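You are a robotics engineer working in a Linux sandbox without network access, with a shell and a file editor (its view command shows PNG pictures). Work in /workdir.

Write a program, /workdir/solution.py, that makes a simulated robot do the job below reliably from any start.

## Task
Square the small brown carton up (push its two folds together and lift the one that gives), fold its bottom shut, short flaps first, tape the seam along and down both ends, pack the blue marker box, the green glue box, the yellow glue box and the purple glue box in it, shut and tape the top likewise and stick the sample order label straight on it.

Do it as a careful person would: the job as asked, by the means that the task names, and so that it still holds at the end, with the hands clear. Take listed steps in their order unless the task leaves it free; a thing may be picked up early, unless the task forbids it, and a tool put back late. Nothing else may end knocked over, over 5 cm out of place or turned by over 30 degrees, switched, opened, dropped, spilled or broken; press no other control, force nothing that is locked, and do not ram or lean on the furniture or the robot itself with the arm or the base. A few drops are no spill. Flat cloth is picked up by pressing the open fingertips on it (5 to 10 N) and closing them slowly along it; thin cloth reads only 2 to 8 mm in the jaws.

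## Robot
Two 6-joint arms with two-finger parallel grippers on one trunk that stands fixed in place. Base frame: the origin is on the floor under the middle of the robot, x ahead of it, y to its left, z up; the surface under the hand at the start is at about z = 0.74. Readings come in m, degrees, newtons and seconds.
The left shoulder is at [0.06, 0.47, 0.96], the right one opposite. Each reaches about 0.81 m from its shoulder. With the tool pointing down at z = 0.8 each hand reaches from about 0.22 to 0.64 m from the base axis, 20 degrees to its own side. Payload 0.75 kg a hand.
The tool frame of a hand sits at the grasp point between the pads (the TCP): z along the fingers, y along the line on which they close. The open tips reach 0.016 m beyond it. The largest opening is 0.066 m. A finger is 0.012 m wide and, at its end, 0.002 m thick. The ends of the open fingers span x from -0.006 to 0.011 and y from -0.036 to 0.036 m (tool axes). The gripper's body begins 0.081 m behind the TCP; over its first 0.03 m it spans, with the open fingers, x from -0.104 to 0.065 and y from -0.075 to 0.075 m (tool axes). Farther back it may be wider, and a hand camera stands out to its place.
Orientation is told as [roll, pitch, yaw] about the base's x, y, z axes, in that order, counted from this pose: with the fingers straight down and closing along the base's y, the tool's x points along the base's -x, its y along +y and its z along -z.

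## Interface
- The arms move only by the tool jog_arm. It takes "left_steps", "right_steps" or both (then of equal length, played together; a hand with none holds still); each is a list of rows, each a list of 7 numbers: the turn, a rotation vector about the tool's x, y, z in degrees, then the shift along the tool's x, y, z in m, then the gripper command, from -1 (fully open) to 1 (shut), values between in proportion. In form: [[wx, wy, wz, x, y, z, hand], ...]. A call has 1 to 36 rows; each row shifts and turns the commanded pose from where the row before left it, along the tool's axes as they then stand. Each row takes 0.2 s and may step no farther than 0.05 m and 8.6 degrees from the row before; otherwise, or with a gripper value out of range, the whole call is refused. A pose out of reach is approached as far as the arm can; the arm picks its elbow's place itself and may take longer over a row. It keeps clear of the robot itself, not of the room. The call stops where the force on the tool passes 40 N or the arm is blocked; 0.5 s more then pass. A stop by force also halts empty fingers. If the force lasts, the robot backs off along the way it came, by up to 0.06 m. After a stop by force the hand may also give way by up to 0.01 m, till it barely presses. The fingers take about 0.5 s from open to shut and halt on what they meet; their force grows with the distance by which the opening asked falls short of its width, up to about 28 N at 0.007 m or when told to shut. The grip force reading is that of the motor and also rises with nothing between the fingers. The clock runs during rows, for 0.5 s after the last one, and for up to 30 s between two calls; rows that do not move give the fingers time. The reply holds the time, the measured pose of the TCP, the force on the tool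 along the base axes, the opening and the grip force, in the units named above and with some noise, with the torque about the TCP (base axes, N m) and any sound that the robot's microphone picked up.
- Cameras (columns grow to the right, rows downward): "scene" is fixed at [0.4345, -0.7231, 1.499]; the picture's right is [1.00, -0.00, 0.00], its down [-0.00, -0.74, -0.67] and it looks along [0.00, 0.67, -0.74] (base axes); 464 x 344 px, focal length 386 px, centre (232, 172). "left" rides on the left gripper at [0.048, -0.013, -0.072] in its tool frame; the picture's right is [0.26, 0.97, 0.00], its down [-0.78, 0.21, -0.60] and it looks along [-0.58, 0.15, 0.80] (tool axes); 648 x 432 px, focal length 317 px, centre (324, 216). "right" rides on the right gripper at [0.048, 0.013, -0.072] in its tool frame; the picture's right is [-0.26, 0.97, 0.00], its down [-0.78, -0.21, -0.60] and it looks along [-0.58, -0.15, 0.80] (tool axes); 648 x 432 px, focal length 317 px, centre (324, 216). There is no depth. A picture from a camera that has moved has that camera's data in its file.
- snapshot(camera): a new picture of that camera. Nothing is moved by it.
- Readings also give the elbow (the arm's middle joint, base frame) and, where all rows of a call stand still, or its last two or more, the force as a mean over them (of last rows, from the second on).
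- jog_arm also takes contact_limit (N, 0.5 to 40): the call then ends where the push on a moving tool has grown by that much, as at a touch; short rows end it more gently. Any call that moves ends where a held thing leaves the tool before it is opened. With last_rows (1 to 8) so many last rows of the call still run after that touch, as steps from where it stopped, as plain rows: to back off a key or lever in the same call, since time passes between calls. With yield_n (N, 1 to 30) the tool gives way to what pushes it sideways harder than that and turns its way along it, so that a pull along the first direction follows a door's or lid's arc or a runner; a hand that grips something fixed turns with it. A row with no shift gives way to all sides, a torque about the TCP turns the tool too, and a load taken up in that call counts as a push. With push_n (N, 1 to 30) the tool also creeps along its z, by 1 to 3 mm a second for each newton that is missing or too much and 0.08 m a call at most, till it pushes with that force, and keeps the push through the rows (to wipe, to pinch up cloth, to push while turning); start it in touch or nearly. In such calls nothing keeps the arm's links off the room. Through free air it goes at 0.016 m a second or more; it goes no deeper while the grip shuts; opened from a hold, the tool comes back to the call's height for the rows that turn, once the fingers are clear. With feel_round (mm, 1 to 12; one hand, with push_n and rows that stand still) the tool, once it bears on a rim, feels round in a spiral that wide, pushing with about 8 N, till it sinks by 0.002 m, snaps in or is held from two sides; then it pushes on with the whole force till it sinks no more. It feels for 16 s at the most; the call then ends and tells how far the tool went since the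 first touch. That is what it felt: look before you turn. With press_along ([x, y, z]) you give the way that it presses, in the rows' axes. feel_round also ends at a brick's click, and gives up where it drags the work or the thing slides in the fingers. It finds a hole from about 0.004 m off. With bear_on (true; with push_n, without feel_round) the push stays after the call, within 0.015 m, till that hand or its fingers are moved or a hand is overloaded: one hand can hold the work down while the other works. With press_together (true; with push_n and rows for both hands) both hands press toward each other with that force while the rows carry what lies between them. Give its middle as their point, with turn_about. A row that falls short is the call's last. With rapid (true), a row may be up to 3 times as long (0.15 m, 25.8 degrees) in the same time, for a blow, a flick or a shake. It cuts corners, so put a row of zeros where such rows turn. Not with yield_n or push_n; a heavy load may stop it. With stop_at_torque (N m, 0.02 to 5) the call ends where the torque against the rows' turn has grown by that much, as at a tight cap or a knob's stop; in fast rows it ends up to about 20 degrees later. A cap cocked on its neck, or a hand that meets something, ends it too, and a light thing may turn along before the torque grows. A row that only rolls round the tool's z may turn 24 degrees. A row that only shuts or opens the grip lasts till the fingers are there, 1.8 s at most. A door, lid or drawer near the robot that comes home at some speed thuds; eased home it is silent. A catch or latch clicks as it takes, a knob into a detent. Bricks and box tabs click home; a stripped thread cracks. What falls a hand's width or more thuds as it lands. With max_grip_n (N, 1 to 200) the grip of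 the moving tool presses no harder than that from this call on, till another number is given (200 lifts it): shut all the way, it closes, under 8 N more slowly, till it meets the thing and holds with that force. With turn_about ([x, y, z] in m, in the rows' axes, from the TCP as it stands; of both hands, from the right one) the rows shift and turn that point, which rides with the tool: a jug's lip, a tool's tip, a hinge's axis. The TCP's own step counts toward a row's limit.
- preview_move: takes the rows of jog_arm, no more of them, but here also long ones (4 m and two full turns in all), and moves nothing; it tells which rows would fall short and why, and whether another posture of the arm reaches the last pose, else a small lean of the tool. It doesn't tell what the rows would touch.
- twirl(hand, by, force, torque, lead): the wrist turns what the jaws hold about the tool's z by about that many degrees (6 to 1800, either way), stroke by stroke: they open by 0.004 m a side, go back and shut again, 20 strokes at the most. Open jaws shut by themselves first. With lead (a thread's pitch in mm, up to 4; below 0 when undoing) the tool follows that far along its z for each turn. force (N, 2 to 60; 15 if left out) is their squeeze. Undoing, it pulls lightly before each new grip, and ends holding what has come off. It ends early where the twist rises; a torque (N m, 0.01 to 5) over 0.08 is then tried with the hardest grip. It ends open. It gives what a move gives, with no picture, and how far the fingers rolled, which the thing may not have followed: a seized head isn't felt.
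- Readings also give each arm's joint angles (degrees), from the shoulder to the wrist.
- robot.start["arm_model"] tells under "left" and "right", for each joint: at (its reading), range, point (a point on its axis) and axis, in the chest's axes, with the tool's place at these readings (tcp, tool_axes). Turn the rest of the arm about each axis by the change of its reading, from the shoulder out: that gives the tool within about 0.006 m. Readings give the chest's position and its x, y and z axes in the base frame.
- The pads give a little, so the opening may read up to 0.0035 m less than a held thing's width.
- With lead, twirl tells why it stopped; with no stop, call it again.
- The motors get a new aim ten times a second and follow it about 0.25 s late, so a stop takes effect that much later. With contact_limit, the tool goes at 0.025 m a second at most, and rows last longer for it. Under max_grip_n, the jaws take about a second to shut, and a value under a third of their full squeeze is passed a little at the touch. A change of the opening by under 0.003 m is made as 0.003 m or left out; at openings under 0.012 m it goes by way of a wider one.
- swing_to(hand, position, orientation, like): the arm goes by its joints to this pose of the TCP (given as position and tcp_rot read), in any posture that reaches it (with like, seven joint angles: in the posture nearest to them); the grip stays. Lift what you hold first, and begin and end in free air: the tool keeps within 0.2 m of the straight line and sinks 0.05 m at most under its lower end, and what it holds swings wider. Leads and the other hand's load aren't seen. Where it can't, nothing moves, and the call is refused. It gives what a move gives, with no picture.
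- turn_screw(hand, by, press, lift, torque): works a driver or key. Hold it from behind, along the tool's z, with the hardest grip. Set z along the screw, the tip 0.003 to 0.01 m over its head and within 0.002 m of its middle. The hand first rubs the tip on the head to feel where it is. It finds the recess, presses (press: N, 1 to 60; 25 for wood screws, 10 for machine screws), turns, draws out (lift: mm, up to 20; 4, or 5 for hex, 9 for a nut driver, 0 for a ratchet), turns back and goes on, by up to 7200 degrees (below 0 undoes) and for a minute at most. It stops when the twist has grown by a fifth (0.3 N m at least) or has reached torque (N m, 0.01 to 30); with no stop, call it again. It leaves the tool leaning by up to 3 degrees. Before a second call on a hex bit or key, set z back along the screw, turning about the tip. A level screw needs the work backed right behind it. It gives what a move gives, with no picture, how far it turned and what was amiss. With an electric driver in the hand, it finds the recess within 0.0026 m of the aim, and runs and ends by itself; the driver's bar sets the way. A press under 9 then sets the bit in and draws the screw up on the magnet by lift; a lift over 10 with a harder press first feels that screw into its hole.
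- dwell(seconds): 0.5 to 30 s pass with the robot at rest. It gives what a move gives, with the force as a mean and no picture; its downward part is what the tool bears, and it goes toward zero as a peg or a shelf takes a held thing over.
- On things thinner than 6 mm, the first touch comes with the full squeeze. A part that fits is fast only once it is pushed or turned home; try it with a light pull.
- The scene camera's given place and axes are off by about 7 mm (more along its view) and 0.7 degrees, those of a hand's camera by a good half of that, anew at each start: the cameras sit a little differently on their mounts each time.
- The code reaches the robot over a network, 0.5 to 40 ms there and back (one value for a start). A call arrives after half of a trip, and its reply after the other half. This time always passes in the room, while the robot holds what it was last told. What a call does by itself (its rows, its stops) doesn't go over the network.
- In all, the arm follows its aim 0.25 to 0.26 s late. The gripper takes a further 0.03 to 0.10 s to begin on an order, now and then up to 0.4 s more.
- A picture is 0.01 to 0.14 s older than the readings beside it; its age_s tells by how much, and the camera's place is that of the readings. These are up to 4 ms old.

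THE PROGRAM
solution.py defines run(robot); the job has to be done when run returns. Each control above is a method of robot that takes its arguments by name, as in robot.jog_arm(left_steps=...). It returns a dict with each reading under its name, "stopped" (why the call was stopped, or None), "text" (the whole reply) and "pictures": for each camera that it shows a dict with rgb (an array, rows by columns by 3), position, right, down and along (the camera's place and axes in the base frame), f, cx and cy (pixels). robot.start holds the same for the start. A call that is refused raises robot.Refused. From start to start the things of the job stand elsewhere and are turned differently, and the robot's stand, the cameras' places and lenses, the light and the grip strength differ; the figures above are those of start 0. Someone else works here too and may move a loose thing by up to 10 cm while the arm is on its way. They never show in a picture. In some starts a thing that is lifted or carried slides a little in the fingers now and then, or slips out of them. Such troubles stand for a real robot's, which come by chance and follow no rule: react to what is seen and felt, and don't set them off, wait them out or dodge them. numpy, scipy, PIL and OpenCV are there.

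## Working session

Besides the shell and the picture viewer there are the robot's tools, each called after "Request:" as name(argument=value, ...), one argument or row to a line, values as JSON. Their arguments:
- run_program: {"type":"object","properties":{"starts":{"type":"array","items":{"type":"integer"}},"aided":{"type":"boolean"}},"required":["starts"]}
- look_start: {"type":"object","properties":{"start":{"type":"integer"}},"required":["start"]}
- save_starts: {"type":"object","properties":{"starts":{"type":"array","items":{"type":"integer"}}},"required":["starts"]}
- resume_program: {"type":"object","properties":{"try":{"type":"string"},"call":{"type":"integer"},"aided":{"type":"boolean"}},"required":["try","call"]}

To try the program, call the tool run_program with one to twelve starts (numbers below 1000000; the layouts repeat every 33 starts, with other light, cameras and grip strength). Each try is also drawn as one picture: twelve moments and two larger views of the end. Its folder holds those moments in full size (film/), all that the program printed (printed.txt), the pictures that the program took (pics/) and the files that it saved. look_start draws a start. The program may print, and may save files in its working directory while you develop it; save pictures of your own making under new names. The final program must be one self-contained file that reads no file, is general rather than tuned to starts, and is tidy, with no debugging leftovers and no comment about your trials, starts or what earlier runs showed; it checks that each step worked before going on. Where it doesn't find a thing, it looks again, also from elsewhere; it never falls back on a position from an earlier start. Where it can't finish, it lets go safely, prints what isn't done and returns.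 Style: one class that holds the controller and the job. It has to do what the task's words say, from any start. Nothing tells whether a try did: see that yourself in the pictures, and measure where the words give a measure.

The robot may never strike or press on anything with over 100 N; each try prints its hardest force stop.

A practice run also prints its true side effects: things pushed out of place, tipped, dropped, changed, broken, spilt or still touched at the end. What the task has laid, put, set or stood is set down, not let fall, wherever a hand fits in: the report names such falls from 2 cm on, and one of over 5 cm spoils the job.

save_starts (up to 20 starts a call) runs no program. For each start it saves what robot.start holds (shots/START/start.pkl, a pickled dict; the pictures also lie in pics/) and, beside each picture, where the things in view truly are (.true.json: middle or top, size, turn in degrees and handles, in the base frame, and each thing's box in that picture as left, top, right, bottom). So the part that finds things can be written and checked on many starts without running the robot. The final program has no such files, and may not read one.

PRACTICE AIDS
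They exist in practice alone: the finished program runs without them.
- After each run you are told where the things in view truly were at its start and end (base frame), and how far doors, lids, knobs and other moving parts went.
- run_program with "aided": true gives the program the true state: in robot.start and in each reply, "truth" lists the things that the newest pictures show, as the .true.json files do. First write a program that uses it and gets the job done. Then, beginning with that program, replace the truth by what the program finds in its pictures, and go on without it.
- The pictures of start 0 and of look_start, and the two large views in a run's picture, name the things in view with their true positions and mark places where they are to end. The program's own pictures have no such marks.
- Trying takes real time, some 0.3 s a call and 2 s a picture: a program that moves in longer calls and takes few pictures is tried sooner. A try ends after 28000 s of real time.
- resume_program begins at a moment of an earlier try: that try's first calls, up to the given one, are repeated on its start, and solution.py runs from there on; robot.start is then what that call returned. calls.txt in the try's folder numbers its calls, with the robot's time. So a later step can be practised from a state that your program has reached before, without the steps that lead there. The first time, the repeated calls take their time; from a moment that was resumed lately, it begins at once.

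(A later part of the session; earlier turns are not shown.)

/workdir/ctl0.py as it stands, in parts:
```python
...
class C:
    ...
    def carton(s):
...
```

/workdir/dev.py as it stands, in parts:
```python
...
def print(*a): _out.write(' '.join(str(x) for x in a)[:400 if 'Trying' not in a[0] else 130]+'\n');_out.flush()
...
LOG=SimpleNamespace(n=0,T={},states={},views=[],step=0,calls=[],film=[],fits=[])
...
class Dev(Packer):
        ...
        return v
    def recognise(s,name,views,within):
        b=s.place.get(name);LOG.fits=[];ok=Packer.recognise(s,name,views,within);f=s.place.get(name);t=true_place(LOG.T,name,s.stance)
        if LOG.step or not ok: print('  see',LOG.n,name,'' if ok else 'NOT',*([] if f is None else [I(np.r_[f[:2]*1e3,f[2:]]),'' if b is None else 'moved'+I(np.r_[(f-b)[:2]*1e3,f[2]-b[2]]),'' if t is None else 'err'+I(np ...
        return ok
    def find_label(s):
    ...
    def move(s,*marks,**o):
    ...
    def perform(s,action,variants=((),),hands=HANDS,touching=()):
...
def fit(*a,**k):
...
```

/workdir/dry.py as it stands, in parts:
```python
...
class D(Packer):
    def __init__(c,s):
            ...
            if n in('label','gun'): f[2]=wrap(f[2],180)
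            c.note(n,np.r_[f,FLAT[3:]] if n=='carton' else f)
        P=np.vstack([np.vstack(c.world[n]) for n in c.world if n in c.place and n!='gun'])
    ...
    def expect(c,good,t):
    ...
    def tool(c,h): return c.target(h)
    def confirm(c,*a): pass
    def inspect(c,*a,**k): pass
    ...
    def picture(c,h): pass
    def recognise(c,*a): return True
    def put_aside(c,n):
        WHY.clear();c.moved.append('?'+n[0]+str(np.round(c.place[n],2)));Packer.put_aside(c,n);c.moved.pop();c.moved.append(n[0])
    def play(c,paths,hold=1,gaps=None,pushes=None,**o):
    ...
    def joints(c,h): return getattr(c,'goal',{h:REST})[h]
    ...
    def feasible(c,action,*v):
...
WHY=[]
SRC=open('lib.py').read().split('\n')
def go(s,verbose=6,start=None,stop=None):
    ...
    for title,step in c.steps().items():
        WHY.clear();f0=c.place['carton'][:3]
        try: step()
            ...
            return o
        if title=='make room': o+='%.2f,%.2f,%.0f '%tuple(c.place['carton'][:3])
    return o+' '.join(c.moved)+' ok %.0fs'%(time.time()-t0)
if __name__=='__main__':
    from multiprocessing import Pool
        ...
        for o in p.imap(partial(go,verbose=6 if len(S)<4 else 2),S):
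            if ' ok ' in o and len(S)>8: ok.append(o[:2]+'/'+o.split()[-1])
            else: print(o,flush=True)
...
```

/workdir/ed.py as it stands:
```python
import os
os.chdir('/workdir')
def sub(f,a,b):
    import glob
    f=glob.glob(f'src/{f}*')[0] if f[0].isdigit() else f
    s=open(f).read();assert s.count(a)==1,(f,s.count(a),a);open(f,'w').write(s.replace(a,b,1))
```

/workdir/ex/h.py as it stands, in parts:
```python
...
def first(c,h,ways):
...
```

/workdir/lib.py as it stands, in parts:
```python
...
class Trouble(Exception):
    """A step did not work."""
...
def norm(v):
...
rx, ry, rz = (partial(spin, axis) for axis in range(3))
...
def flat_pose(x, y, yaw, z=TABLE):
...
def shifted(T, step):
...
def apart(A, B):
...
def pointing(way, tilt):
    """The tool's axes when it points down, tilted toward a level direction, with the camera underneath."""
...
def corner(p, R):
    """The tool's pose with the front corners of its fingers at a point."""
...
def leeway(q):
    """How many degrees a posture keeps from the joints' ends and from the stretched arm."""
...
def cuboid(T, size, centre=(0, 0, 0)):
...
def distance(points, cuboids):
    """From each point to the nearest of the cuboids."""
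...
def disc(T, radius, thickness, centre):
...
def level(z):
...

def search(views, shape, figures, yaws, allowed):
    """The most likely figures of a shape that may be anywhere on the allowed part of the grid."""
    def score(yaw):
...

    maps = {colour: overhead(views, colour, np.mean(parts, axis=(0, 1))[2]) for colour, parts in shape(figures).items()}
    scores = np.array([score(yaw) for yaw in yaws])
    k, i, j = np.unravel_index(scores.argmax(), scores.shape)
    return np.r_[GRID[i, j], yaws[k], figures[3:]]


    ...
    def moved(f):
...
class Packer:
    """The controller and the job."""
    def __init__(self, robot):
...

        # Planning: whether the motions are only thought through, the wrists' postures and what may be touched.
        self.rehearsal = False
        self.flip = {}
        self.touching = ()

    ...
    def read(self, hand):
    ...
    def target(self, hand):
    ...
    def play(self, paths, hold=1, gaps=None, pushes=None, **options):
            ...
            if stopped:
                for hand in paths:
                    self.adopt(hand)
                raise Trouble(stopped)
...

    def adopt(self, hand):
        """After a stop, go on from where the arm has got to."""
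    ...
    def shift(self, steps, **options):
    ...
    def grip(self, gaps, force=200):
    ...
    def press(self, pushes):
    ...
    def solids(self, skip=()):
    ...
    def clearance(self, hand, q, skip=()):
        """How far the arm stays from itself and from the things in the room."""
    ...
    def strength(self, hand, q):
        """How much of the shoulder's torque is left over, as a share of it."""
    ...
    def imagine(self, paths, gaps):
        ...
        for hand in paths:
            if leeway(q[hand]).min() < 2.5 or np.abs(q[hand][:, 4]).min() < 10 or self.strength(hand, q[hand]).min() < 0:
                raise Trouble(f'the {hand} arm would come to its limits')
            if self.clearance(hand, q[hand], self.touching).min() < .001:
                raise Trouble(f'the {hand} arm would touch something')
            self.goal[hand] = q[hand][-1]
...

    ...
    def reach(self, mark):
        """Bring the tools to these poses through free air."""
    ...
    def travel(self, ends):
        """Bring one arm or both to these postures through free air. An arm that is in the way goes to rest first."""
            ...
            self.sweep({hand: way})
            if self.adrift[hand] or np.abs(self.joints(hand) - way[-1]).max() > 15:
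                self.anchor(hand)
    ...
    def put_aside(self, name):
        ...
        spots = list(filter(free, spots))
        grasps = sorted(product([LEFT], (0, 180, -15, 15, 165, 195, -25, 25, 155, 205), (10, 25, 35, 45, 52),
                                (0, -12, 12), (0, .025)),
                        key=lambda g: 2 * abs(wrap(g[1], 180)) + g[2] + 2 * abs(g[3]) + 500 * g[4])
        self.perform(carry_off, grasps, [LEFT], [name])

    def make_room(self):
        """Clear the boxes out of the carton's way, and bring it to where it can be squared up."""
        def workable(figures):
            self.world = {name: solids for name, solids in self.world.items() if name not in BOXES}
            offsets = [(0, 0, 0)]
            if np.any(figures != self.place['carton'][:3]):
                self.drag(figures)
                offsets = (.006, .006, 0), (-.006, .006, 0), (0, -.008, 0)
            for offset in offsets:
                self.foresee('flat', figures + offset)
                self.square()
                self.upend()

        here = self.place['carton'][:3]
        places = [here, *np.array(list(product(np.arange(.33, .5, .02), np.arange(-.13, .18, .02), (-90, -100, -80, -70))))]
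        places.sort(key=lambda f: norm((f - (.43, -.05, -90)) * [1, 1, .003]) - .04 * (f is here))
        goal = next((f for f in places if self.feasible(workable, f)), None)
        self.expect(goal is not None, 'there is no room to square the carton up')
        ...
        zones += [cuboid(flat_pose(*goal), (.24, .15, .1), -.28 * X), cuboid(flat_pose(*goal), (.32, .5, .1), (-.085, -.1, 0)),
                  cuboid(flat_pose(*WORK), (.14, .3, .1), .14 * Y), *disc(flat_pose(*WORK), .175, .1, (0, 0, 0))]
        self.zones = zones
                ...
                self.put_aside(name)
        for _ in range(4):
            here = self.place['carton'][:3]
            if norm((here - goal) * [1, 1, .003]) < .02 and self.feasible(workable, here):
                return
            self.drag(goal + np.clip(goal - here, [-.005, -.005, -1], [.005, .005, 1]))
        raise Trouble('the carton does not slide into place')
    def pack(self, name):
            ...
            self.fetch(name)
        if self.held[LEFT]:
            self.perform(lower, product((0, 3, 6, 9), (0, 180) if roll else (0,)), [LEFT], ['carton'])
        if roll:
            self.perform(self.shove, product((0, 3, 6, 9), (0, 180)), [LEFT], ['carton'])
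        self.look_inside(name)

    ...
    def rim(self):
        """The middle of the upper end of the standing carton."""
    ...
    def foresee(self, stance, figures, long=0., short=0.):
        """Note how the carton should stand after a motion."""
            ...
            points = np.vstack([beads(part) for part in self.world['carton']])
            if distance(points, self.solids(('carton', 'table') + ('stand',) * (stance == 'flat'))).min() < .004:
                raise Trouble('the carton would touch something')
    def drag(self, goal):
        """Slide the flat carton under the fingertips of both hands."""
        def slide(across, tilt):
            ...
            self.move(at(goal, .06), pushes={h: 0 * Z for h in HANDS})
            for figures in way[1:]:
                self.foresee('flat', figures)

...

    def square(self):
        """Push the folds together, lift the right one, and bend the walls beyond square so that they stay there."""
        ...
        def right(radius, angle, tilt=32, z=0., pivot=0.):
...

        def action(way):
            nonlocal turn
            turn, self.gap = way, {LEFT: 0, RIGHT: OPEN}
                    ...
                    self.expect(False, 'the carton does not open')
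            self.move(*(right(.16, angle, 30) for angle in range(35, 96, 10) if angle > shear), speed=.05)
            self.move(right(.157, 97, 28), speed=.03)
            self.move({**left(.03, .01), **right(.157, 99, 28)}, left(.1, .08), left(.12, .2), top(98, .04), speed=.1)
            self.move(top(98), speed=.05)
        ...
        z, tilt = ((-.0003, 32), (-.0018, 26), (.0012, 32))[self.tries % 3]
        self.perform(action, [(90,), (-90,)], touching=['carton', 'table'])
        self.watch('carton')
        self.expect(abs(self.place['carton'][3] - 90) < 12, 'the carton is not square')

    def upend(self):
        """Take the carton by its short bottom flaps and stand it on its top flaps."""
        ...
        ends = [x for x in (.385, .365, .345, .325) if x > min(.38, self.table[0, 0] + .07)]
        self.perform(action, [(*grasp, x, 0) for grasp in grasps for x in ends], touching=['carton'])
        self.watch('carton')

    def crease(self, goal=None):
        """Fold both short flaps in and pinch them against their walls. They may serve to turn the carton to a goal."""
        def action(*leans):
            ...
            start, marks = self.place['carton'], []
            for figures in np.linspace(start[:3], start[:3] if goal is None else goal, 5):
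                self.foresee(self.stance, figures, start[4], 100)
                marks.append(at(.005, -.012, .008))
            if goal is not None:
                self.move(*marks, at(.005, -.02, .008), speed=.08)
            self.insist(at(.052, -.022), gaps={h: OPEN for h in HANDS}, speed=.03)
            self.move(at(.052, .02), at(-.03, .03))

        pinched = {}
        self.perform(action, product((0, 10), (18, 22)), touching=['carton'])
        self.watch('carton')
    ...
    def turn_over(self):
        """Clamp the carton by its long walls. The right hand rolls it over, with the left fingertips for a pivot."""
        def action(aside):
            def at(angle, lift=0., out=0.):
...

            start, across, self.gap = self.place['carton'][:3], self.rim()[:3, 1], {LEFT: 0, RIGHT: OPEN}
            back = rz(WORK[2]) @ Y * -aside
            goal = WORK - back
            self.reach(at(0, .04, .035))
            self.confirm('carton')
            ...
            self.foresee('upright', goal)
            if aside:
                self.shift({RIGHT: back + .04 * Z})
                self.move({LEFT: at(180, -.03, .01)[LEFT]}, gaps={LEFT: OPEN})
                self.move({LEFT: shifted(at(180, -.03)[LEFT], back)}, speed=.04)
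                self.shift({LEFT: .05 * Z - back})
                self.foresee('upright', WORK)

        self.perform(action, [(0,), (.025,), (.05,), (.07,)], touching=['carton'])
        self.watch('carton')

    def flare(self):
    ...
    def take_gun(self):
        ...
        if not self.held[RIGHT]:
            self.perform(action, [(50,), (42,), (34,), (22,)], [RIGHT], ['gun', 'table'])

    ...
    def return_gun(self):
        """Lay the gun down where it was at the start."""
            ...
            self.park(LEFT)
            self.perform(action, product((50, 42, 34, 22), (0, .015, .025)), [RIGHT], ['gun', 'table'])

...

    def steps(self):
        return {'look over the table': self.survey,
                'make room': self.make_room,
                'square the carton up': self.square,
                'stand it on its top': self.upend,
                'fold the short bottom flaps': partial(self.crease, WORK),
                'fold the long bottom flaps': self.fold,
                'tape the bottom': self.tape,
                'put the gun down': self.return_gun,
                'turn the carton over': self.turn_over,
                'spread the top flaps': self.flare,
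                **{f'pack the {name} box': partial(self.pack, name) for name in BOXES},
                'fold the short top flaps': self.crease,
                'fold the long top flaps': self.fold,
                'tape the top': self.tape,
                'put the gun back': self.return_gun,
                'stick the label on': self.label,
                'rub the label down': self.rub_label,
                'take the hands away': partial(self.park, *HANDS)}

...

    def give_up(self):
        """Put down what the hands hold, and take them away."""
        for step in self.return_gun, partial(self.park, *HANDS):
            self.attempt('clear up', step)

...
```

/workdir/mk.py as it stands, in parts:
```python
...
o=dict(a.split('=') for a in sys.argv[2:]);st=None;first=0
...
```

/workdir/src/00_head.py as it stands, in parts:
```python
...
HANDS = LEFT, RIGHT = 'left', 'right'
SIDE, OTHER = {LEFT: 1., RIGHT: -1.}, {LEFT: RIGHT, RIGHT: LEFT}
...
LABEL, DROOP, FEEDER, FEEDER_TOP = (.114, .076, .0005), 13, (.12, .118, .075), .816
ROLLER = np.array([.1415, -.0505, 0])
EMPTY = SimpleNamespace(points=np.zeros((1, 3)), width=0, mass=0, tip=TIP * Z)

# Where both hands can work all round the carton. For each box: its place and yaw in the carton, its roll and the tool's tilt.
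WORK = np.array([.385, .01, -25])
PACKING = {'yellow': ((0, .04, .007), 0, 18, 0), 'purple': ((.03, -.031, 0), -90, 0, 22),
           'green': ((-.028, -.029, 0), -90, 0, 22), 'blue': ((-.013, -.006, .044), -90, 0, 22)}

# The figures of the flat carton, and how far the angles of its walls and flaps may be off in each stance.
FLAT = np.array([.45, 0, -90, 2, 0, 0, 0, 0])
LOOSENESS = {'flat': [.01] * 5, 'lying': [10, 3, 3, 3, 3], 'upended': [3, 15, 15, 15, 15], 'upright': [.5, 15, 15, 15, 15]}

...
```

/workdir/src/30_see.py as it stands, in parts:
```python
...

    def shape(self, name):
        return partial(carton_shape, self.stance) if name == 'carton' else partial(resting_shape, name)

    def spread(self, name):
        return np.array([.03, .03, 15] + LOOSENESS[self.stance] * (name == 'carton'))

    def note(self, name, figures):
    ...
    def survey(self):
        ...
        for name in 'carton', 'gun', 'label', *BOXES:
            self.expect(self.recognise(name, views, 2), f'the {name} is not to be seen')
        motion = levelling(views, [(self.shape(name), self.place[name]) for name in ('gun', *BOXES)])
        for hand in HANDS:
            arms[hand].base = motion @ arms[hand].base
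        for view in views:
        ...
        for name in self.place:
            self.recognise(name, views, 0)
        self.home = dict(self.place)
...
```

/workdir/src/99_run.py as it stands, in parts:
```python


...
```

```bash
cd /workdir && python3 - <<'E'
from ed import *
sub('10','''                for hand in paths:
                    self.adopt(hand)''','''                for hand in HANDS:
                    self.adopt(hand)''')
sub('10','''        # Planning: whether the motions are only thought through, the wrists' postures and what may be touched.
        self.rehearsal = False
''','''        # Planning: whether motions are only thought through and need room to spare, the wrists' postures and what may be touched.
        self.rehearsal = self.wary = False
''')
sub('20','''            if leeway(q[hand]).min() < 2.5 or np.abs(q[hand][:, 4]).min() < 10 or self.strength(hand, q[hand]).min() < 0:
                raise Trouble(f'the {hand} arm would come to its limits')
            if self.clearance(hand, q[hand], self.touching).min() < .001:
''','''            spare = leeway(q[hand]) - 2, np.abs(q[hand][:, 4]) - 8, 50 * self.strength(hand, q[hand])
            if np.min(spare) < 2 * self.wary:
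                raise Trouble(f'the {hand} arm would come to its limits')
            if self.clearance(hand, q[hand], (*self.touching, *['table'] * self.wary)).min() < .001 + .005 * self.wary:
''')
sub('20','''            if self.adrift[hand] or np.abs(self.joints(hand) - way[-1]).max() > 15:''','''            if self.adrift[hand] or np.abs(self.joints(hand) - way[-1]).max() > 15 or apart(self.tool(hand), self.target(hand))[0] > .012:''')
sub('00','''# Where both hands can work all round the carton. For each box: its place and yaw in the carton, its roll and the tool's tilt.
WORK = np.array([.385, .01, -25])
''','''# Where the carton is best shut and best packed. For each box: its place and yaw in the carton, its roll and the tool's tilt.
SEALING, FILLING = np.array([.37, -.05, -20]), np.array([.38, .025, -25])
''')
sub('00','''# The figures of the flat carton, and how far the angles of its walls and flaps may be off in each stance.
FLAT = np.array([.45, 0, -90, 2, 0, 0, 0, 0])
''','''# The stages of the carton, with the angles of its walls, long flaps and short flaps, and how far they may be off in each stance.
STAGES = [('flat', 2, 0, 0), ('lying', 25, 0, 0), ('lying', 50, 0, 0), ('lying', 85, 0, 0),
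          *((stance, 90, *flaps) for stance in ('upended', 'upright') for flaps in ((0, 0), (0, 100), (52, 100), (90, 100)))]
''')
sub('08','''def search(views, shape, figures, yaws, allowed):
    """The most likely figures of a shape that may be anywhere on the allowed part of the grid."""''','''def search(views, shape, figures, allowed, count):
    """Some likely figures, with different yaws, of a shape that may be anywhere on the allowed part of the grid."""''')
sub('08','''    scores = np.array([score(yaw) for yaw in yaws])
    k, i, j = np.unravel_index(scores.argmax(), scores.shape)
    return np.r_[GRID[i, j], yaws[k], figures[3:]]
''','''    yaws = figures[2] + np.arange(-90, 90, 10)
    scores = np.array([score(yaw) for yaw in yaws])
    for _ in range(count):
        k, i, j = np.unravel_index(scores.argmax(), scores.shape)
        scores[np.abs(yaws - yaws[k]) < 25] = -9
        yield np.r_[GRID[i, j], yaws[k], figures[3:]]
''')
s=open('src/30_see.py').read()
a=s.index('    def recognise(');b=s.index('    def confirm(')
s=s[:a]+'''    def guesses(self, name, views, within):
        """Ways in which a thing may stand: as it was last or, failing that, otherwise and within this distance of there."""
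        stance, figures = self.stance, self.place.get(name, np.array([.45, 0, -90 * (name == 'carton')]))
        if name in self.place:
            yield stance, figures
        if not within:
            return
        ways = [(stance, figures)]
        if name == 'carton':
            early = stance in ('flat', 'lying') or (stance == 'upended' and figures[[5, 7]].max() < 45)
            ways = ways[:name in self.place] + [(way, np.r_[figures[:3], shear, flaps * 2])
                                                for k, (way, shear, *flaps) in enumerate(STAGES) if way == stance or (early and k < 5)]
        floor = level(TABLE + .01)
        allowed = (norm(GRID - figures[:2]) < within) & (distance(floor, [self.table]) == 0)
        allowed &= distance(floor, self.solids((name, 'table', 'stand') + ('feeder',) * (name == 'label'))) > .01
        for stance, figures in ways:
            for found in search(views, self.shape(name, stance), figures, allowed, 2 if name == 'carton' else 4):
                yield stance, found

    def recognise(self, name, views, within, least=.65):
        """Find a thing in pictures, with at least this share of its outline in place."""
        fits = []
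        for stance, figures in self.guesses(name, views, within):
            found = fit(views, self.shape(name, stance), figures, self.spread(name, stance))
            if found.share > least and found.count > 25:
                fits.append((found, stance))
                if found.share > .85 and found.count > 40:
                    break
        if fits:
            found, self.stance = max(fits, key=lambda f: f[0].count * f[0].share ** 2)
            self.note(name, found.figures)
        return bool(fits)

    def watch(self, name, hands=HANDS):
        """Look at a thing from the sides, and from elsewhere if it isn't found there."""
        if self.rehearsal:
            return
        views = []
        self.gap.update({h: OPEN for h in hands if not self.held[h]})
        for offset, within, least in ((-.08, .26, .33), .15, .72), ((-.2, .15, .4), .3, .65), ((.05, .3, .4), 2, .55):
            point = np.mean(self.world[name], axis=(0, 1))
            self.travel({h: self.vantage(h, point, np.array(offset) * (1, SIDE[h], 1)) for h in hands})
            views += [self.picture(h) for h in hands]
            if self.recognise(name, views, within, least):
                return
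        raise Trouble(f'the {name} is not to be seen')

'''+s[b:]
open('src/30_see.py','w').write(s)
sub('30','''    def shape(self, name):
        return partial(carton_shape, self.stance) if name == 'carton' else partial(resting_shape, name)

    def spread(self, name):
        return np.array([.03, .03, 15] + LOOSENESS[self.stance] * (name == 'carton'))
''','''    def shape(self, name, stance=None):
        return partial(carton_shape, stance or self.stance) if name == 'carton' else partial(resting_shape, name)

    def spread(self, name, stance=None):
        return np.array([.03, .03, 15] + LOOSENESS[stance or self.stance] * (name == 'carton'))
''')
sub('30','self.recognise(name, views, 2), f','self.recognise(name, views, 2, .55), f')
sub('30','            self.recognise(name, views, 0)','            self.recognise(name, views, 0, .55)')
# carton
sub('50','''    def square(self):''','''    def site(self, best, *steps):
        """A place for the standing carton, as near as can be to the best one, at which these steps can be done."""
        def workable(figures, wary):
            self.wary = wary
            self.foresee(self.stance, figures, *self.place['carton'][4:6])
            for step in steps:
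                step()

        best = np.maximum(best, (self.table[0, 0] + .045, -1, -90))
        places = best + np.array(list(product((0, .015, .03), np.arange(-3, 5) * .015, (0, 5, -5, 10))))
        places = sorted(places, key=lambda f: norm((f - best) * [1, 1, .003]))[:50]
        return next((f for wary in (True, False) for f in places if self.feasible(workable, f, wary)), best)

    def slide(self, goal):
        """Slide the standing carton to a goal between the open fingers of both hands."""
        def action(*tilts):
            def at(figures, out=0., up=0.):
                T = flat_pose(*figures, self.rim()[2, 3] - .03 + up)
                return {h: T @ corner(SIDE[h] * (.0883 + out) * Y, pointing(-SIDE[h] * Y, tilt)) for h, tilt in zip(HANDS, tilts)}

            start, self.gap = self.place['carton'], {h: OPEN for h in HANDS}
            self.reach(at(start[:3], .045, .03))
            self.confirm('carton')
            self.move(at(start[:3], .02), at(start[:3]), speed=.05)
            self.press({h: -6 * SIDE[h] * self.rim()[:3, 1] for h in HANDS})
            self.move(*(at(figures) for figures in np.linspace(start[:3], goal, 4)[1:]), speed=.04, turn=10)
            self.press({h: 0 * Z for h in HANDS})
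            self.move(at(goal, .02), at(goal, .045, .03), speed=.05)
            self.foresee(self.stance, goal, *start[4:6])

        self.perform(action, product((78, 68, 58), repeat=2), touching=['carton'])
        self.watch('carton')

    def handily(self, best, step):
        """Do a step on the standing carton. If it stands badly for that, free the hands and slide it first."""
        if not self.feasible(step):
            self.free_hands()
            self.slide(self.site(best, step))
        step()

    def square(self):''')
sub('50','''            start, across, self.gap = self.place['carton'][:3], self.rim()[:3, 1], {LEFT: 0, RIGHT: OPEN}
            back = rz(WORK[2]) @ Y * -aside
            goal = WORK - back
''','''            start, across, self.gap = self.place['carton'][:3], self.rim()[:3, 1], {LEFT: 0, RIGHT: OPEN}
            goal = start + share * (np.maximum(FILLING, (self.table[0, 0] + .045, -1, -90)) - start)
''')
sub('50','''            if aside:
                self.shift({RIGHT: back + .04 * Z})
                self.move({LEFT: at(180, -.03, .01)[LEFT]}, gaps={LEFT: OPEN})
                self.move({LEFT: shifted(at(180, -.03)[LEFT], back)}, speed=.04)
                self.shift({LEFT: .05 * Z - back})
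                self.foresee('upright', WORK)

        self.perform(action, [(0,), (.025,), (.05,), (.07,)], touching=['carton'])
        self.watch('carton')
''','''
        if self.stance != 'upright':
            self.perform(action, [(1,), (.5,), (0,)], touching=['carton'])
            self.watch('carton')
''')
sub('50','        def action(aside):','        def action(share):')
sub('50','''    def crease(self, goal=None):
        """Fold both short flaps in and pinch them against their walls. They may serve to turn the carton to a goal."""''','''    def crease(self):
        """Fold both short flaps in, pinch them against their walls, and take the carton by them to where it can be shut."""''')
sub('50','np.linspace(start[:3], start[:3] if goal is None else goal, 5)','np.linspace(start[:3], goal, 5)')
sub('50','''            if goal is not None:
                self.move(*marks, at(.005, -.02, .008), speed=.08)
''','''            self.move(*marks, at(.005, -.02, .008), speed=.08)
''')
sub('50','''        pinched = {}
''','''        pinched, goal = {}, SEALING if self.rehearsal else self.site(SEALING, self.fold, self.tape)
''')
sub('50',"marks.append(at(.005, -.012, .008))","marks.append(at(.005, -.012 if self.stance == 'upended' else -.02, .008))")
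sub('50','''        self.perform(action, [(90,), (-90,)], touching=['carton', 'table'])
        self.watch('carton')
        self.expect(abs(self.place['carton'][3] - 90) < 12, 'the carton is not square')
''','''        if shear < 78:
            if self.stance == 'flat' and not self.rehearsal and not self.feasible(self.square):
                self.make_room()
                return self.square()
            self.perform(action, [(90,), (-90,)], touching=['carton', 'table'])
            self.watch('carton')
        return self.expect(self.place['carton'][3] > 78, 'the carton is not square')
''')
sub('50','''        self.perform(action, [(*grasp, x, 0) for grasp in grasps for x in ends], touching=['carton'])
        self.watch('carton')
''','''        if self.stance != 'upended':
            self.square()
            self.perform(action, [(*grasp, x, 0) for grasp in grasps for x in ends], touching=['carton'])
            self.watch('carton')
        self.expect(self.stance == 'upended', 'the carton does not stand')
''')
sub('40','''        def workable(figures):
            self.world = {name: solids for name, solids in self.world.items() if name not in BOXES}
            offsets = [(0, 0, 0)]
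            if np.any(figures != self.place['carton'][:3]):
                self.drag(figures)
                offsets = (.006, .006, 0), (-.006, .006, 0), (0, -.008, 0)
            for offset in offsets:
                self.foresee('flat', figures + offset)
                self.square()
                self.upend()
''','''        def workable(figures, wary=False):
            self.world = {name: solids for name, solids in self.world.items() if name not in BOXES}
            if np.any(figures != self.place['carton'][:3]):
                self.drag(figures)
            self.wary = wary
            self.upend()
''')
sub('40',"goal = next((f for f in places if self.feasible(workable, f)), None)","goal = next((f for wary in (True, False) for f in places if self.feasible(workable, f, wary)), None)")
sub('40',"cuboid(flat_pose(*WORK), (.14, .3, .1), .14 * Y), *disc(flat_pose(*WORK), .175, .1, (0, 0, 0))]","cuboid(flat_pose(*FILLING), (.14, .3, .1), .14 * Y), *disc(flat_pose(*FILLING), .175, .1, (0, 0, 0))]")
sub('80','''                'fold the short bottom flaps': partial(self.crease, WORK),
                'fold the long bottom flaps': self.fold,
                'tape the bottom': self.tape,
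                'put the gun down': self.return_gun,
                'turn the carton over': self.turn_over,
                'spread the top flaps': self.flare,
                **{f'pack the {name} box': partial(self.pack, name) for name in BOXES},
                'fold the short top flaps': self.crease,
                'fold the long top flaps': self.fold,
                'tape the top': self.tape,
                'put the gun back': self.return_gun,
                'stick the label on': self.label,
                'rub the label down': self.rub_label,
''','''                'fold the short bottom flaps': self.crease,
                'fold the long bottom flaps': partial(sealing, self.fold),
                'tape the bottom': partial(sealing, self.tape),
                'put the gun down': self.return_gun,
                'turn the carton over': partial(filling, self.turn_over),
                'spread the top flaps': partial(filling, self.flare),
                **{f'pack the {name} box': partial(filling, partial(self.pack, name)) for name in BOXES},
                'fold the short top flaps': partial(sealing, self.crease),
                'fold the long top flaps': partial(sealing, self.fold),
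                'tape the top': partial(sealing, self.tape),
                'put the gun back': self.return_gun,
                'stick the label on': partial(filling, self.label),
                'rub the label down': partial(filling, self.rub_label),
''')
sub('80','''    def steps(self):
''','''    def steps(self):
        sealing, filling = partial(self.handily, SEALING), partial(self.handily, FILLING)
''')
sub('80','''    def give_up(self):
        """Put down what the hands hold, and take them away."""
        for step in self.return_gun, partial(self.park, *HANDS):
''','''    def free_hands(self):
        if self.held[LEFT]:
            self.put_aside(self.held[LEFT].name)
        if self.held[RIGHT] and self.held[RIGHT].name == 'gun':
            self.return_gun()
        if self.held[RIGHT]:
            self.grip({RIGHT: OPEN})
            self.held[RIGHT] = None

    def give_up(self):
        """Put down what the hands hold, and take them away."""
        for step in self.free_hands, partial(self.park, *HANDS):
''')
sub('40','''        self.perform(carry_off, grasps, [LEFT], [name])
''','''        if self.held[LEFT]:
            self.perform(partial(land, LEFT), spots, [LEFT])
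        else:
            self.perform(carry_off, grasps, [LEFT], [name])
''')
sub('dry.py',"np.r_[f,FLAT[3:]]","np.r_[f,2,0,0,0,0]")
sub('dev.py',"def recognise(s,name,views,within):","def recognise(s,name,views,within,*a):")
sub('dev.py',"Packer.recognise(s,name,views,within)","Packer.recognise(s,name,views,within,*a)")
sub('dev.py',"for x in LOG.fits])\n        return ok","for x in sorted(LOG.fits,key=lambda x:-x.share)[:2]],*[s.stance,len(LOG.fits)]*(len(LOG.fits)>1))\n        return ok")
sub('dry.py',"    def put_aside(c,n):\n        WHY.clear();","    def slide(c,g):\n        if not c.rehearsal: c.moved.append('slide'+c.title[:9]+str(np.round(g,3)))\n        Packer.slide(c,g)\n    def put_aside(c,n):\n        if c.rehearsal: return Packer.put_aside(c,n)\n        WHY.clear();")
sub('dry.py',"WHY.clear();f0=c.place['carton'][:3]","WHY.clear();c.title=title")
sub('dry.py',"if title=='make room': o+=","if title in('make room','fold the short bottom flaps','fold the short top flaps'): o+=")
sub('dry.py',"if ' ok ' in o and len(S)>8: ok.append(o[:2]+'/'+o.split()[-1])","if ' ok ' in o and len(S)>8 and 'slide' not in o: ok.append(o[:2]+'/'+o.split()[-1])")
E
python3 mk.py lib; time OMP_NUM_THREADS=1 python3 dry.py 0 1 6 7 26 19
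```

```text
 0 0.42,-0.02,-89 0.37,-0.05,-20 0.37,-0.05,-20 p b y ok 10s
 1 0.41,-0.04,-91 0.37,-0.05,-20 0.37,-0.05,-20 b y g ok 11smultiprocessing.pool.RemoteTraceback: 
"""
Traceback (most recent call last):
  File "/workdir/dry.py", line 80, in go
    try: step()
         ~~~~^^
  File "/workdir/lib.py", line 1270, in handily
    if not self.feasible(step):
           ~~~~~~~~~~~~~^^^^^^
  File "/workdir/dry.py", line 70, in feasible
    return Packer.feasible(c,a,*v)
           ~~~~~~~~~~~~~~~^^^^^^^^
  File "/workdir/lib.py", line 813, in feasible
    action(*variant)
    ~~~~~~^^^^^^^^^^
  File "/workdir/dry.py", line 65, in a
    try: action(*v)
         ~~~~~~^^^^
  File "/workdir/lib.py", line 1166, in pack
    self.fetch(name)
    ~~~~~~~~~~^^^^^^
  File "/workdir/lib.py", line 1084, in fetch
    self.perform(partial(self.pick, name, LEFT), [(turn, PACKING[name][3], roll) for roll in (0, -10, 10) for turn in (0, 180)],
    ~~~~~~~~~~~~^^^^^^^^^^^^^^^^^^^^^^^^^^^^^^^^^^^^^^^^^^^^^^^^^^^^^^^^^^^^^^^^^^^^^^^^^^^^^^^^^^^^^^^^^^^^^^^^^^^^^^^^^^^^^^^^
  File "/workdir/lib.py", line 826, in perform
    if self.feasible(action, *variant):
       ~~~~~~~~~~~~~^^^^^^^^^^^^^^^^^^
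  File "/workdir/dry.py", line 70, in feasible
    return Packer.feasible(c,a,*v)
           ~~~~~~~~~~~~~~~^^^^^^^^
  File "/workdir/lib.py", line 813, in feasible
    action(*variant)
    ~~~~~~^^^^^^^^^^
  File "/workdir/dry.py", line 65, in a
    try: action(*v)
         ~~~~~~^^^^
  File "/workdir/lib.py", line 1067, in pick
    del self.world[name]
        ~~~~~~~~~~^^^^^^
KeyError: 'purple'
"""

The above exception was the direct cause of the following exception:

Traceback (most recent call last):
  File "/workdir/dry.py", line 93, in <module>
    for o in p.imap(partial(go,verbose=6 if len(S)<4 else 2),S):
             ~~~~~~^^^^^^^^^^^^^^^^^^^^^^^^^^^^^^^^^^^^^^^^^^^^
KeyError: 'purple'

real	0m32.108s
user	1m2.417s
sys	0m0.430s
```

```bash
cd /workdir && python3 - <<'E'
from ed import *
sub('40','''            if self.rehearsal:
                self.perform(partial(self.fetch, name), hands=())
''','''            if self.rehearsal and not self.feasible(self.fetch, name):
                raise Trouble('the box could not be taken up again')
''')
E
python3 mk.py lib; time OMP_NUM_THREADS=1 timeout 560 python3 dry.py 6 7 26 19 2 3 5 20 16 28 29 30 | cut -c1-200
```

```text
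 7 ['p', 'y', 'b'] FAIL make room: the arms cannot get at it
      self.reach(at(self.place['carton'][:3], .06)) | the place is out of reach [0, 1]
      raise Trouble('the carton would touch something') | the carton would touch something [0, 0]
 2 ['p', 'g', '?y[ 0.38  0.3  -9.  ]'] FAIL make room: the arms cannot get at it
      self.move(at(0), speed=.08) | the left arm would come to its limits [  39.   26.  145. -145.   38.  173.] [0]
      self.move(at(0), speed=.08) | the left arm cannot follow its way [0]
 3 0.42,-0.02,-101 0.37,-0.05,-20 ['b', 'y', 'g', 'slidetape the [  0.37  -0.05 -20.  ]'] FAIL tape the bottom: the arms cannot get at it
      self.move(at(0), speed=.06) | the right arm would come to its limits [-20.  10. 150. 100.   7.  62.] [0]
      self.move(at(.04)) | the right arm would touch something {'stand': (-0.023, -12)} [0]
20 [] FAIL make room: there is no room to square the carton up
      self.reach(at(0, back=.07)) | the place is out of reach [0, 0]
      self.move({**top(107), **right(.165, 106, 26)}, speed=.05) | the right arm cannot follow its way [0, 0]
28 0.42,0.04,-69 0.37,-0.05,-20 ['y', 'b'] FAIL pack the blue box: there is no free way for the arms
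      self.move(at(.07)) | the left arm cannot follow its way [0]
      self.move(at(0), speed=.08) | the left arm cannot follow its way [0]
30 ['g', '?y[  0.44   0.22 126.  ]'] FAIL make room: the arms cannot get at it
      self.move(at(0), speed=.08) | the left arm would come to its limits [ 35.  28. 118. -21.   6.  -2.] [0]
      self.move(at(0), speed=.08) | the left arm would touch something {'green': (0.001, -15)} [0]
ok  6/27s 26/34s 19/10s  5/38s 16/12s 29/19s
real	2m48.381s
user	5m24.582s
sys	0m1.384s
```

```bash
cd /workdir && cat > t_p.py <<'E'
from dry import *
from collections import Counter
import re
def why(n=12):
    C=Counter((SRC[l-1].strip()[:45],re.sub(r'\[.*\]|\(-?0[^)]*\)','',w)[4:]) for l,w,v,f in WHY)
    for k,m in C.most_common(n): print(m,*k)
if __name__=='__main__':
  for s in map(int,sys.argv[1:]):
    c=D(s);print(s,{n:np.round(f[:3],2).tolist() for n,f in c.place.items() if n in BOXES})
    for title,step in c.steps().items():
        WHY.clear();c.title=title
        try: step()
        except Trouble as e: print(title,c.moved,e,{n:np.round(f[:3],2).tolist() for n,f in c.place.items() if n in BOXES});why(7);break
E
OMP_NUM_THREADS=1 python3 t_p.py 2 30 3 20
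```

```text
2 {'yellow': [0.38, 0.3, -9.0], 'purple': [0.31, 0.49, 174.0], 'green': [0.43, 0.45, 91.0], 'blue': [0.55, 0.36, -89.0]}
make room ['p', 'g', '?y[ 0.38  0.3  -9.  ]'] the arms cannot get at it {'yellow': [0.38, 0.3, -9.0], 'purple': [0.26, 0.48, -90.0], 'green': [0.54, 0.5, 0.0], 'blue': [0.55, 0.36, -89.0]}
114 self.reach(at(.1)) place is out of reach
52 self.reach(at(.1)) left arm would touch something {}
46 self.reach(at(.1)) left arm would come to its limits 
14 self.move(at(.045)) left arm would come to its limits 
14 self.move(at(.045)) left arm cannot follow its way
10 self.move(at(0), speed=.08) left arm cannot follow its way
8 self.move(at(0), speed=.08) left arm would come to its limits 
30 {'yellow': [0.44, 0.22, 126.0], 'purple': [0.32, 0.39, -31.0], 'green': [0.3, 0.27, 68.0], 'blue': [0.51, 0.43, -160.0]}
make room ['g', '?y[  0.44   0.22 126.  ]'] the arms cannot get at it {'yellow': [0.44, 0.22, 126.0], 'purple': [0.32, 0.39, -31.0], 'green': [0.28, 0.3, 0.0], 'blue': [0.51, 0.43, -160.0]}
176 self.reach(at(.1)) place is out of reach
42 self.reach(at(.1)) left arm would touch something {}
30 self.reach(at(.1)) left arm would come to its limits 
24 self.move(at(0), speed=.08) left arm would touch something {'green': }
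15 self.move(at(.045)) left arm cannot follow its way
8 self.move(at(.045)) left arm would come to its limits 
8 self.move(at(0), speed=.08) left arm would come to its limits 
3 {'yellow': [0.27, 0.21, -159.0], 'purple': [0.28, 0.36, -131.0], 'green': [0.58, 0.0, 27.0], 'blue': [0.47, 0.42, 49.0]}
tape the bottom ['b', 'y', 'g', 'slidetape the [  0.37  -0.05 -20.  ]'] the arms cannot get at it {'yellow': [0.44, 0.46, -90.0], 'purple': [0.28, 0.36, -131.0], 'green': [0.52, 0.46, -90.0], 'blue': [0.3, 0.48, 0.0]}
308 self.move(at(.04)) right arm would touch something {'stand': }
204 self.reach(at(.07)) right arm would touch something {'stand': }
204 self.move(at(0), speed=.06) right arm would come to its limits 
100 self.reach(at(.07)) right arm would touch something {}
20 {'yellow': [0.48, 0.54, -37.0], 'purple': [0.29, 0.34, 33.0], 'green': [0.51, 0.43, -23.0], 'blue': [0.53, 0.31, -22.0]}
make room [] there is no room to square the carton up {'yellow': [0.48, 0.54, -37.0], 'purple': [0.29, 0.34, 33.0], 'green': [0.51, 0.43, -23.0], 'blue': [0.53, 0.31, -22.0]}
14418 self.reach(at(self.place['carton'][:3], .06)) place is out of reach
1792 self.move(*(at(figures, .001) for figures in  right arm would touch something {'feeder': , 'label': }
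1606 raise Trouble('the carton would touch somethi carton would touch something
1296 self.move({**left(.014, .008), **right(.187,  right arm would touch something {'feeder': , 'label': }
708 self.move(*(at(figures, .001) for figures in  right arm would touch something {'feeder': }
490 self.move(*(at(figures, .001) for figures in  right arm cannot follow its way
440 self.move({**left(.014, .008), **right(.187,  left arm would touch something {'stand': }
```

```bash
cd /workdir && python3 - <<'E'
from ed import *
sub('40',"(10, 25, 35, 45, 52),","(10, -15, 25, -30, 35, 45),")
sub('40',"+ g[2] + 2 * abs(g[3])","+ abs(g[2]) + 2 * abs(g[3])")
sub('60',"[(50,), (42,), (34,), (22,)]","product(SLANTS)")
sub('60',"product((50, 42, 34, 22), (0, .015, .025))","product(SLANTS, (0, .015, .025))")
sub('00',"ROLLER = np.array([.1415, -.0505, 0])","ROLLER, SLANTS = np.array([.1415, -.0505, 0]), (50, 42, 34, 28, 22, 14, 6)")
sub('50',"('stand',) * (stance == 'flat'))).min() < .004:","('stand',) * (stance == 'flat'))).min() < .004 + .006 * self.wary:")
sub('40','''            self.wary = wary
            self.upend()
''','''            self.upend()
''')
sub('40','''            self.world = {name: solids for name, solids in self.world.items() if name not in BOXES}
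''','''            self.wary, self.world = wary, {name: solids for name, solids in self.world.items() if name not in BOXES}
''')
sub('50',"for figures in way[1:]:\n                self.foresee('flat', figures)","for figures in way[2:]:\n                self.foresee('flat', figures)")
sub('40','''        for _ in range(4):
            here''','''        for k in range(4):
            here''')
sub('40',"self.drag(goal + np.clip(goal - here, [-.005, -.005, -1], [.005, .005, 1]))","self.drag(goal + bool(k) * np.clip(goal - here, [-.005, -.005, -1], [.005, .005, 1]))")
E
python3 mk.py lib; cat > t_g3.py <<'E'
from dry import *
s=int(sys.argv[1]);reasons={}
print('y from .03 to .19; yaws -100 -90 -80 -70',D(s).world['leaflet'][0][[0,2]])
for x in np.arange(.33,.44,.02):
    o='%.2f '%x
    for yaw in(-100,-90,-80,-70):
      for y in np.arange(.03,.2,.02):
        c=D(s);WHY.clear()
        for n in BOXES: del c.world[n]
        def f(): c.foresee('flat',[x,y,yaw]);c.upend()
        if c.feasible(f): o+='#'
        else:
            l,w,*_=max(WHY,key=lambda w:w[0]);o+=reasons.setdefault((l,w[:24]),(chr(97+len(reasons)),w))[0]
      o+='  '
    print(o)
for (l,_),(k,w) in reasons.items(): print('  ',k,SRC[l-1].strip()[:60],'|',w[4:90])
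E
OMP_NUM_THREADS=1 python3 t_g3.py 20
```

```text
y from .03 to .19; yaws -100 -90 -80 -70 [[ 0.55 -0.31  0.74]
 [ 0.63  0.19  0.74]]
0.33 abbbcddef  bbbbbbbeg  hhhhhhhfi  ahhhhhhhh  
0.35 abbbbbeeg  bbbbbbbfi  hhhhhhcii  ahhhhhhhh  
0.37 abbbbbbfi  bbbbbbbii  bbbbbbcii  ahhhhciii  
0.39 abbbbbbii  bbbbbbbii  bbbbbbiii  aahhfiiii  
0.41 bbbbbbbii  bbbbbbbii  abbbbbiii  aaaaaaaai  
0.43 bbbbbbcii  bbbbbbbii  aaaaaaaii  aaaaaaaaa  
   a raise Trouble('the carton would touch something') | carton would touch something
   b self.move({**left(.014, .008), **right(.187, 2, z=.008)}, sp | right arm would touch something {'feeder': (-0.022, -24), 'label': (-0.021, -24)}
   c self.move({**left(.014, -.005), **right(.187, 2, z=-.006)},  | right arm would touch something {'feeder': (-0.003, -19), 'label': (-0.0, -15)}
   d self.reach(at(0, back=.07)) | place is out of reach
   e self.move({**top(107), **right(.165, 106, 26)}, speed=.05) | right arm cannot follow its way
   f self.move(right(.157, 97, 28), speed=.03) | right arm cannot follow its way
   g self.move(*(right(.16, angle, 30) for angle in range(35, 96, | right arm would come to its limits [ 63.  63.  19.  14.  72. -28.]
   h self.move({**left(.014, .008), **right(.187, 2, z=.008)}, sp | left arm would touch something {'stand': (-0.018, -12)}
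   i self.move(*(right(.16, angle, 30) for angle in range(35, 96, | right arm cannot follow its way
```

```bash
cd /workdir && python3 - <<'E'
from ed import *
sub('50','''        def action(way):
            nonlocal turn''','''        def action(late, way):
            nonlocal turn''')
sub('50',"right(.16, angle, 30) for angle in range(35, 96, 10) if angle > shear","right(.16, angle, np.interp(angle, [35, 95], [30, late])) for angle in range(35, 96, 10) if angle > shear")
sub('50',"self.move(right(.157, 97, 28), speed=.03)","self.move(right(.157, 97, late), speed=.03)")
sub('50',"**right(.157, 99, 28)}","**right(.157, 99, late)}")
sub('50',"right(.165, 106, 26)","right(.165, 106, late)")
sub('50',"[(90,), (-90,)], touching=['carton', 'table']","product((28, 38, 48), (90, -90)), touching=['carton', 'table']")
E
python3 mk.py lib; OMP_NUM_THREADS=1 python3 t_g3.py 20
```

```text
y from .03 to .19; yaws -100 -90 -80 -70 [[ 0.55 -0.31  0.74]
 [ 0.63  0.19  0.74]]
0.33 abbbcdddd  bbbbbbbdd  eeeeeeefg  aeeeeeeee  
0.35 abbbbbddd  bbbbbbbdd  eeeeeecgh  aeeeeeeee  
0.37 abbbbbbdd  bbbbbbbdd  bbbbbbc#g  aeeeecfij  
0.39 abbbbbbdd  bbbbbbbdg  bbbbbb#gj  aaee##kjj  
0.41 bbbbbbbdg  bbbbbbbhf  abbbbbgij  aaaaaaaaj  
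0.43 bbbbbbchg  bbbbbbbgj  aaaaaaajj  aaaaaaaaa  
   a raise Trouble('the carton would touch something') | carton would touch something
   b self.move({**left(.014, .008), **right(.187, 2, z=.008)}, sp | right arm would touch something {'feeder': (-0.022, -24), 'label': (-0.021, -24)}
   c self.move({**left(.014, -.005), **right(.187, 2, z=-.006)},  | right arm would touch something {'feeder': (-0.003, -19), 'label': (-0.0, -15)}
   d self.reach(at(0, back=.07)) | place is out of reach
   e self.move({**left(.014, .008), **right(.187, 2, z=.008)}, sp | left arm would touch something {'stand': (-0.018, -12)}
   f self.move({**left(.03, .01), **right(.157, 99, late)}, left( | left arm cannot follow its way
   g self.move({**top(107), **right(.165, 106, late)}, speed=.05) | right arm cannot follow its way
   h self.move({**top(107), **right(.165, 106, late)}, speed=.05) | right arm would come to its limits torque
   i self.move(right(.157, 97, late), speed=.03) | right arm would come to its limits [ 52.  68.  18.  42.  70. -65.]
   j self.move(*(right(.16, angle, np.interp(angle, [35, 95], [30 | right arm cannot follow its way
   k self.move({**left(.03, .01), **right(.157, 99, late)}, left( | right arm would come to its limits [ 49.  68.  18.  43.  71. -66.]
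```

```bash
cd /workdir && python3 - <<'E'
from ed import *
sub('20',"*['table'] * self.wary)","*['table'] * bool(self.wary))")
sub('40',"for wary in (True, False) for f in places","for wary in (1, .4, 0) for f in places")
sub('50',"for wary in (True, False) for f in places","for wary in (1, .4, 0) for f in places")
sub('40',"def workable(figures, wary=False):","def workable(figures, wary=0):")
sub('10',"self.rehearsal = self.wary = False","self.rehearsal, self.wary = False, 0")
sub('40',"(-90, -100, -80, -70)","(-90, -100, -80, -72, -64)")
E
python3 mk.py lib; (time OMP_NUM_THREADS=1 timeout 1500 python3 dry.py | cut -c1-200) > /tmp/dry.txt 2>&1; cat /tmp/dry.txt
```

```text
 2 ['p', '?y[ 0.38  0.3  -9.  ]'] FAIL make room: the arms cannot get at it
      self.move(at(.07)) | the left arm cannot follow its way [0]
      self.move(at(0), speed=.08) | the left arm would come to its limits [  39.   26.  145. -145.   38.  173.] [0]
4 no carton
 5 0.43,0.05,-64 0.37,-0.05,-20 0.37,-0.05,-20 ['y', 'g'] FAIL stick the label on: there is no free way for the arms
      self.move(at(-.024, 0)) | the right arm would touch something {'stand': (-0.011, -16)} [0]
      self.move(at(-.024, 0)) | the right arm would come to its limits [  17.   47.  162.  -29. -104.  -94.] [1]
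 7 0.37,0.05,-100 0.37,-0.05,-20 ['p', 'y', 'b', 'slidetape the [  0.37  -0.05 -20.  ]'] FAIL tape the bottom: the arms cannot get at it
      self.reach(at(.07)) | the place is out of reach [0]
      raise Trouble('the carton would touch something') | the carton would touch something []
 9 0.37,-0.01,-100 0.37,-0.05,-20 0.37,-0.05,-20 p g b slidepack the [  0.38   0.01 -25.  ] y ok 335s
15 0.43,-0.05,-90 0.37,-0.05,-20 0.37,-0.05,-20 ['y', 'b'] FAIL stick the label on: there is no free way for the arms
17 ['?y[ 0.65  0.37 76.  ]'] FAIL make room: the arms cannot get at it
      self.move(at(0), speed=.08) | the left arm would come to its limits [ 18.  69.  34. -25.  80.  99.] [0]
      self.move(at(0), speed=.08) | the left arm cannot follow its way [0]
20 0.39,0.13,-72 0.37,-0.05,-20 0.37,-0.05,-20 ['p', 'b', 'slideturn the [  0.38   0.06 -25.  ]', 'slidestick the[  0.38   0.03 -25.  ]'] FAIL stick the label on: the arms cannot get at it
      self.move(at(-.024, 0)) | the right arm would touch something {'stand': (-0.023, -16)} [0]
      self.move(at(-.024, 0)) | the right arm cannot follow its way [1]
28 0.41,0.03,-72 0.37,-0.05,-20 0.37,-0.05,-20 ['y', 'b', 'slidestick the[  0.38   0.03 -25.  ]'] FAIL stick the label on: the arms cannot get at it
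      self.move(at(-.024, 0)) | the right arm would touch something {'stand': (-0.018, -16)} [0]
      self.reach(at(-.03, .05)) | the right arm would touch something {'stand': (-0.019, -16)} [0]
29 ['g', 'p', '?b[ 0.45  0.27 -3.  ]'] FAIL make room: the arms cannot get at it
      self.move(at(0), speed=.08) | the left arm would come to its limits [  20.   36.   94.   17.   57. -174.] [0]
      self.move(at(0), speed=.08) | the left arm cannot follow its way [0]
30 ['g', '?y[  0.44   0.22 126.  ]'] FAIL make room: the arms cannot get at it
      self.move(at(0), speed=.08) | the left arm cannot follow its way [0]
      self.move(at(0), speed=.08) | the left arm would come to its limits [ 35.  28. 118. -21.   6.  -2.] [0]
ok  0/11s  1/12s  3/13s  6/31s  8/9s 10/13s 11/8s 12/6s 13/6s 14/9s 16/14s 18/8s 19/10s 21/9s 22/34s 23/8s 24/11s 25/9s 26/41s 27/10s 31/20s 32/10s

real	8m45.655s
user	17m7.299s
sys	0m4.590s
```

```bash
cd /workdir && cat > t_k.py <<'E'
from dry import *
import re
def pk(s,n,f=None):
    c=D(s);c.world={k:v for k,v in c.world.items() if k not in BOXES or k==n}
    if f: c.note(n,f)
    for turn in(0,180):
        o=''
        for tilt in(10,-15,25,-30,35,45):
            for fl in(0,1):
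                WHY.clear();c.flip={LEFT:fl};c.touching=[n]
                ok=c.feasible(c.pick,n,LEFT,turn,tilt)
                if ok or 'reach' not in WHY[-1][1]: o+=f'\n  {turn} {tilt} {fl} '+('OK' if ok else SRC[WHY[-1][0]-1].strip()[:22]+WHY[-1][1][18:])
        print(o[1:])
pk(2,'yellow');print();pk(29,'blue');print();pk(17,'yellow')
E
python3 t_k.py
```

```text
  0 10 0 OK
  0 10 1 self.reach(at(.1)) come to its limits [  29.    7.  122.  175.  -42. -156.]
  0 -15 0 OK
  0 25 0 OK
  0 25 1 OK
  0 -30 0 OK
  0 -30 1 OK
  0 35 0 OK
  0 35 1 OK
  0 45 0 self.move(at(0), speed come to its limits [  39.   26.  145. -145.   38.  173.]
  0 45 1 OK
  180 10 0 OK
  180 -15 0 OK
  180 -15 1 OK
  180 25 0 OK
  180 25 1 self.reach(at(.1)) come to its limits [  24.   26.   95. -174.  -83.   13.]
  180 -30 0 OK
  180 -30 1 OK
  180 35 0 OK
  180 35 1 OK
  180 45 0 self.reach(at(.1)) touch something {}
  180 45 1 self.reach(at(.1)) come to its limits [  22.   39.   80. -170. -104.   12.]

  0 10 0 OK
  0 10 1 self.reach(at(.1)) come to its limits [  29.   18.  103.  174.  -50. -151.]
  0 -15 0 OK
  0 -15 1 self.reach(at(.1)) come to its limits [  24.   32.   81. -175.  -81. -160.]
  0 25 0 OK
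  0 25 1 OK
  0 -30 0 OK
  0 -30 1 OK
  0 35 0 OK
  0 35 1 OK
  0 45 0 OK
  0 45 1 OK
  180 10 0 OK
  180 -15 0 OK
  180 -15 1 OK
  180 25 0 OK
  180 25 1 OK
  180 -30 0 OK
  180 -30 1 OK
  180 35 0 self.reach(at(.1)) touch something {}
  180 45 0 self.reach(at(.1)) touch something {}

  0 10 0 OK
  0 10 1 OK
  0 25 0 self.move(at(0), speed come to its limits [ 18.  69.  34. -25.  80.  99.]
  0 25 1 self.move(at(0), speed come to its limits [ 18.  69.  34. 155. -80. -81.]
  0 35 0 self.move(at(0), speedt follow its way
  0 35 1 self.move(at(0), speedt follow its way
  0 45 0 self.reach(at(.1)) come to its limits [ 23.  68.  24. -44.  95.  98.]
  0 45 1 self.reach(at(.1)) come to its limits [ 23.  68.  24. 136. -95. -82.]
  180 -15 0 OK
  180 -15 1 OK
  180 -30 0 self.move(at(0), speedt follow its way
  180 -30 1 self.move(at(0), speedt follow its way
```

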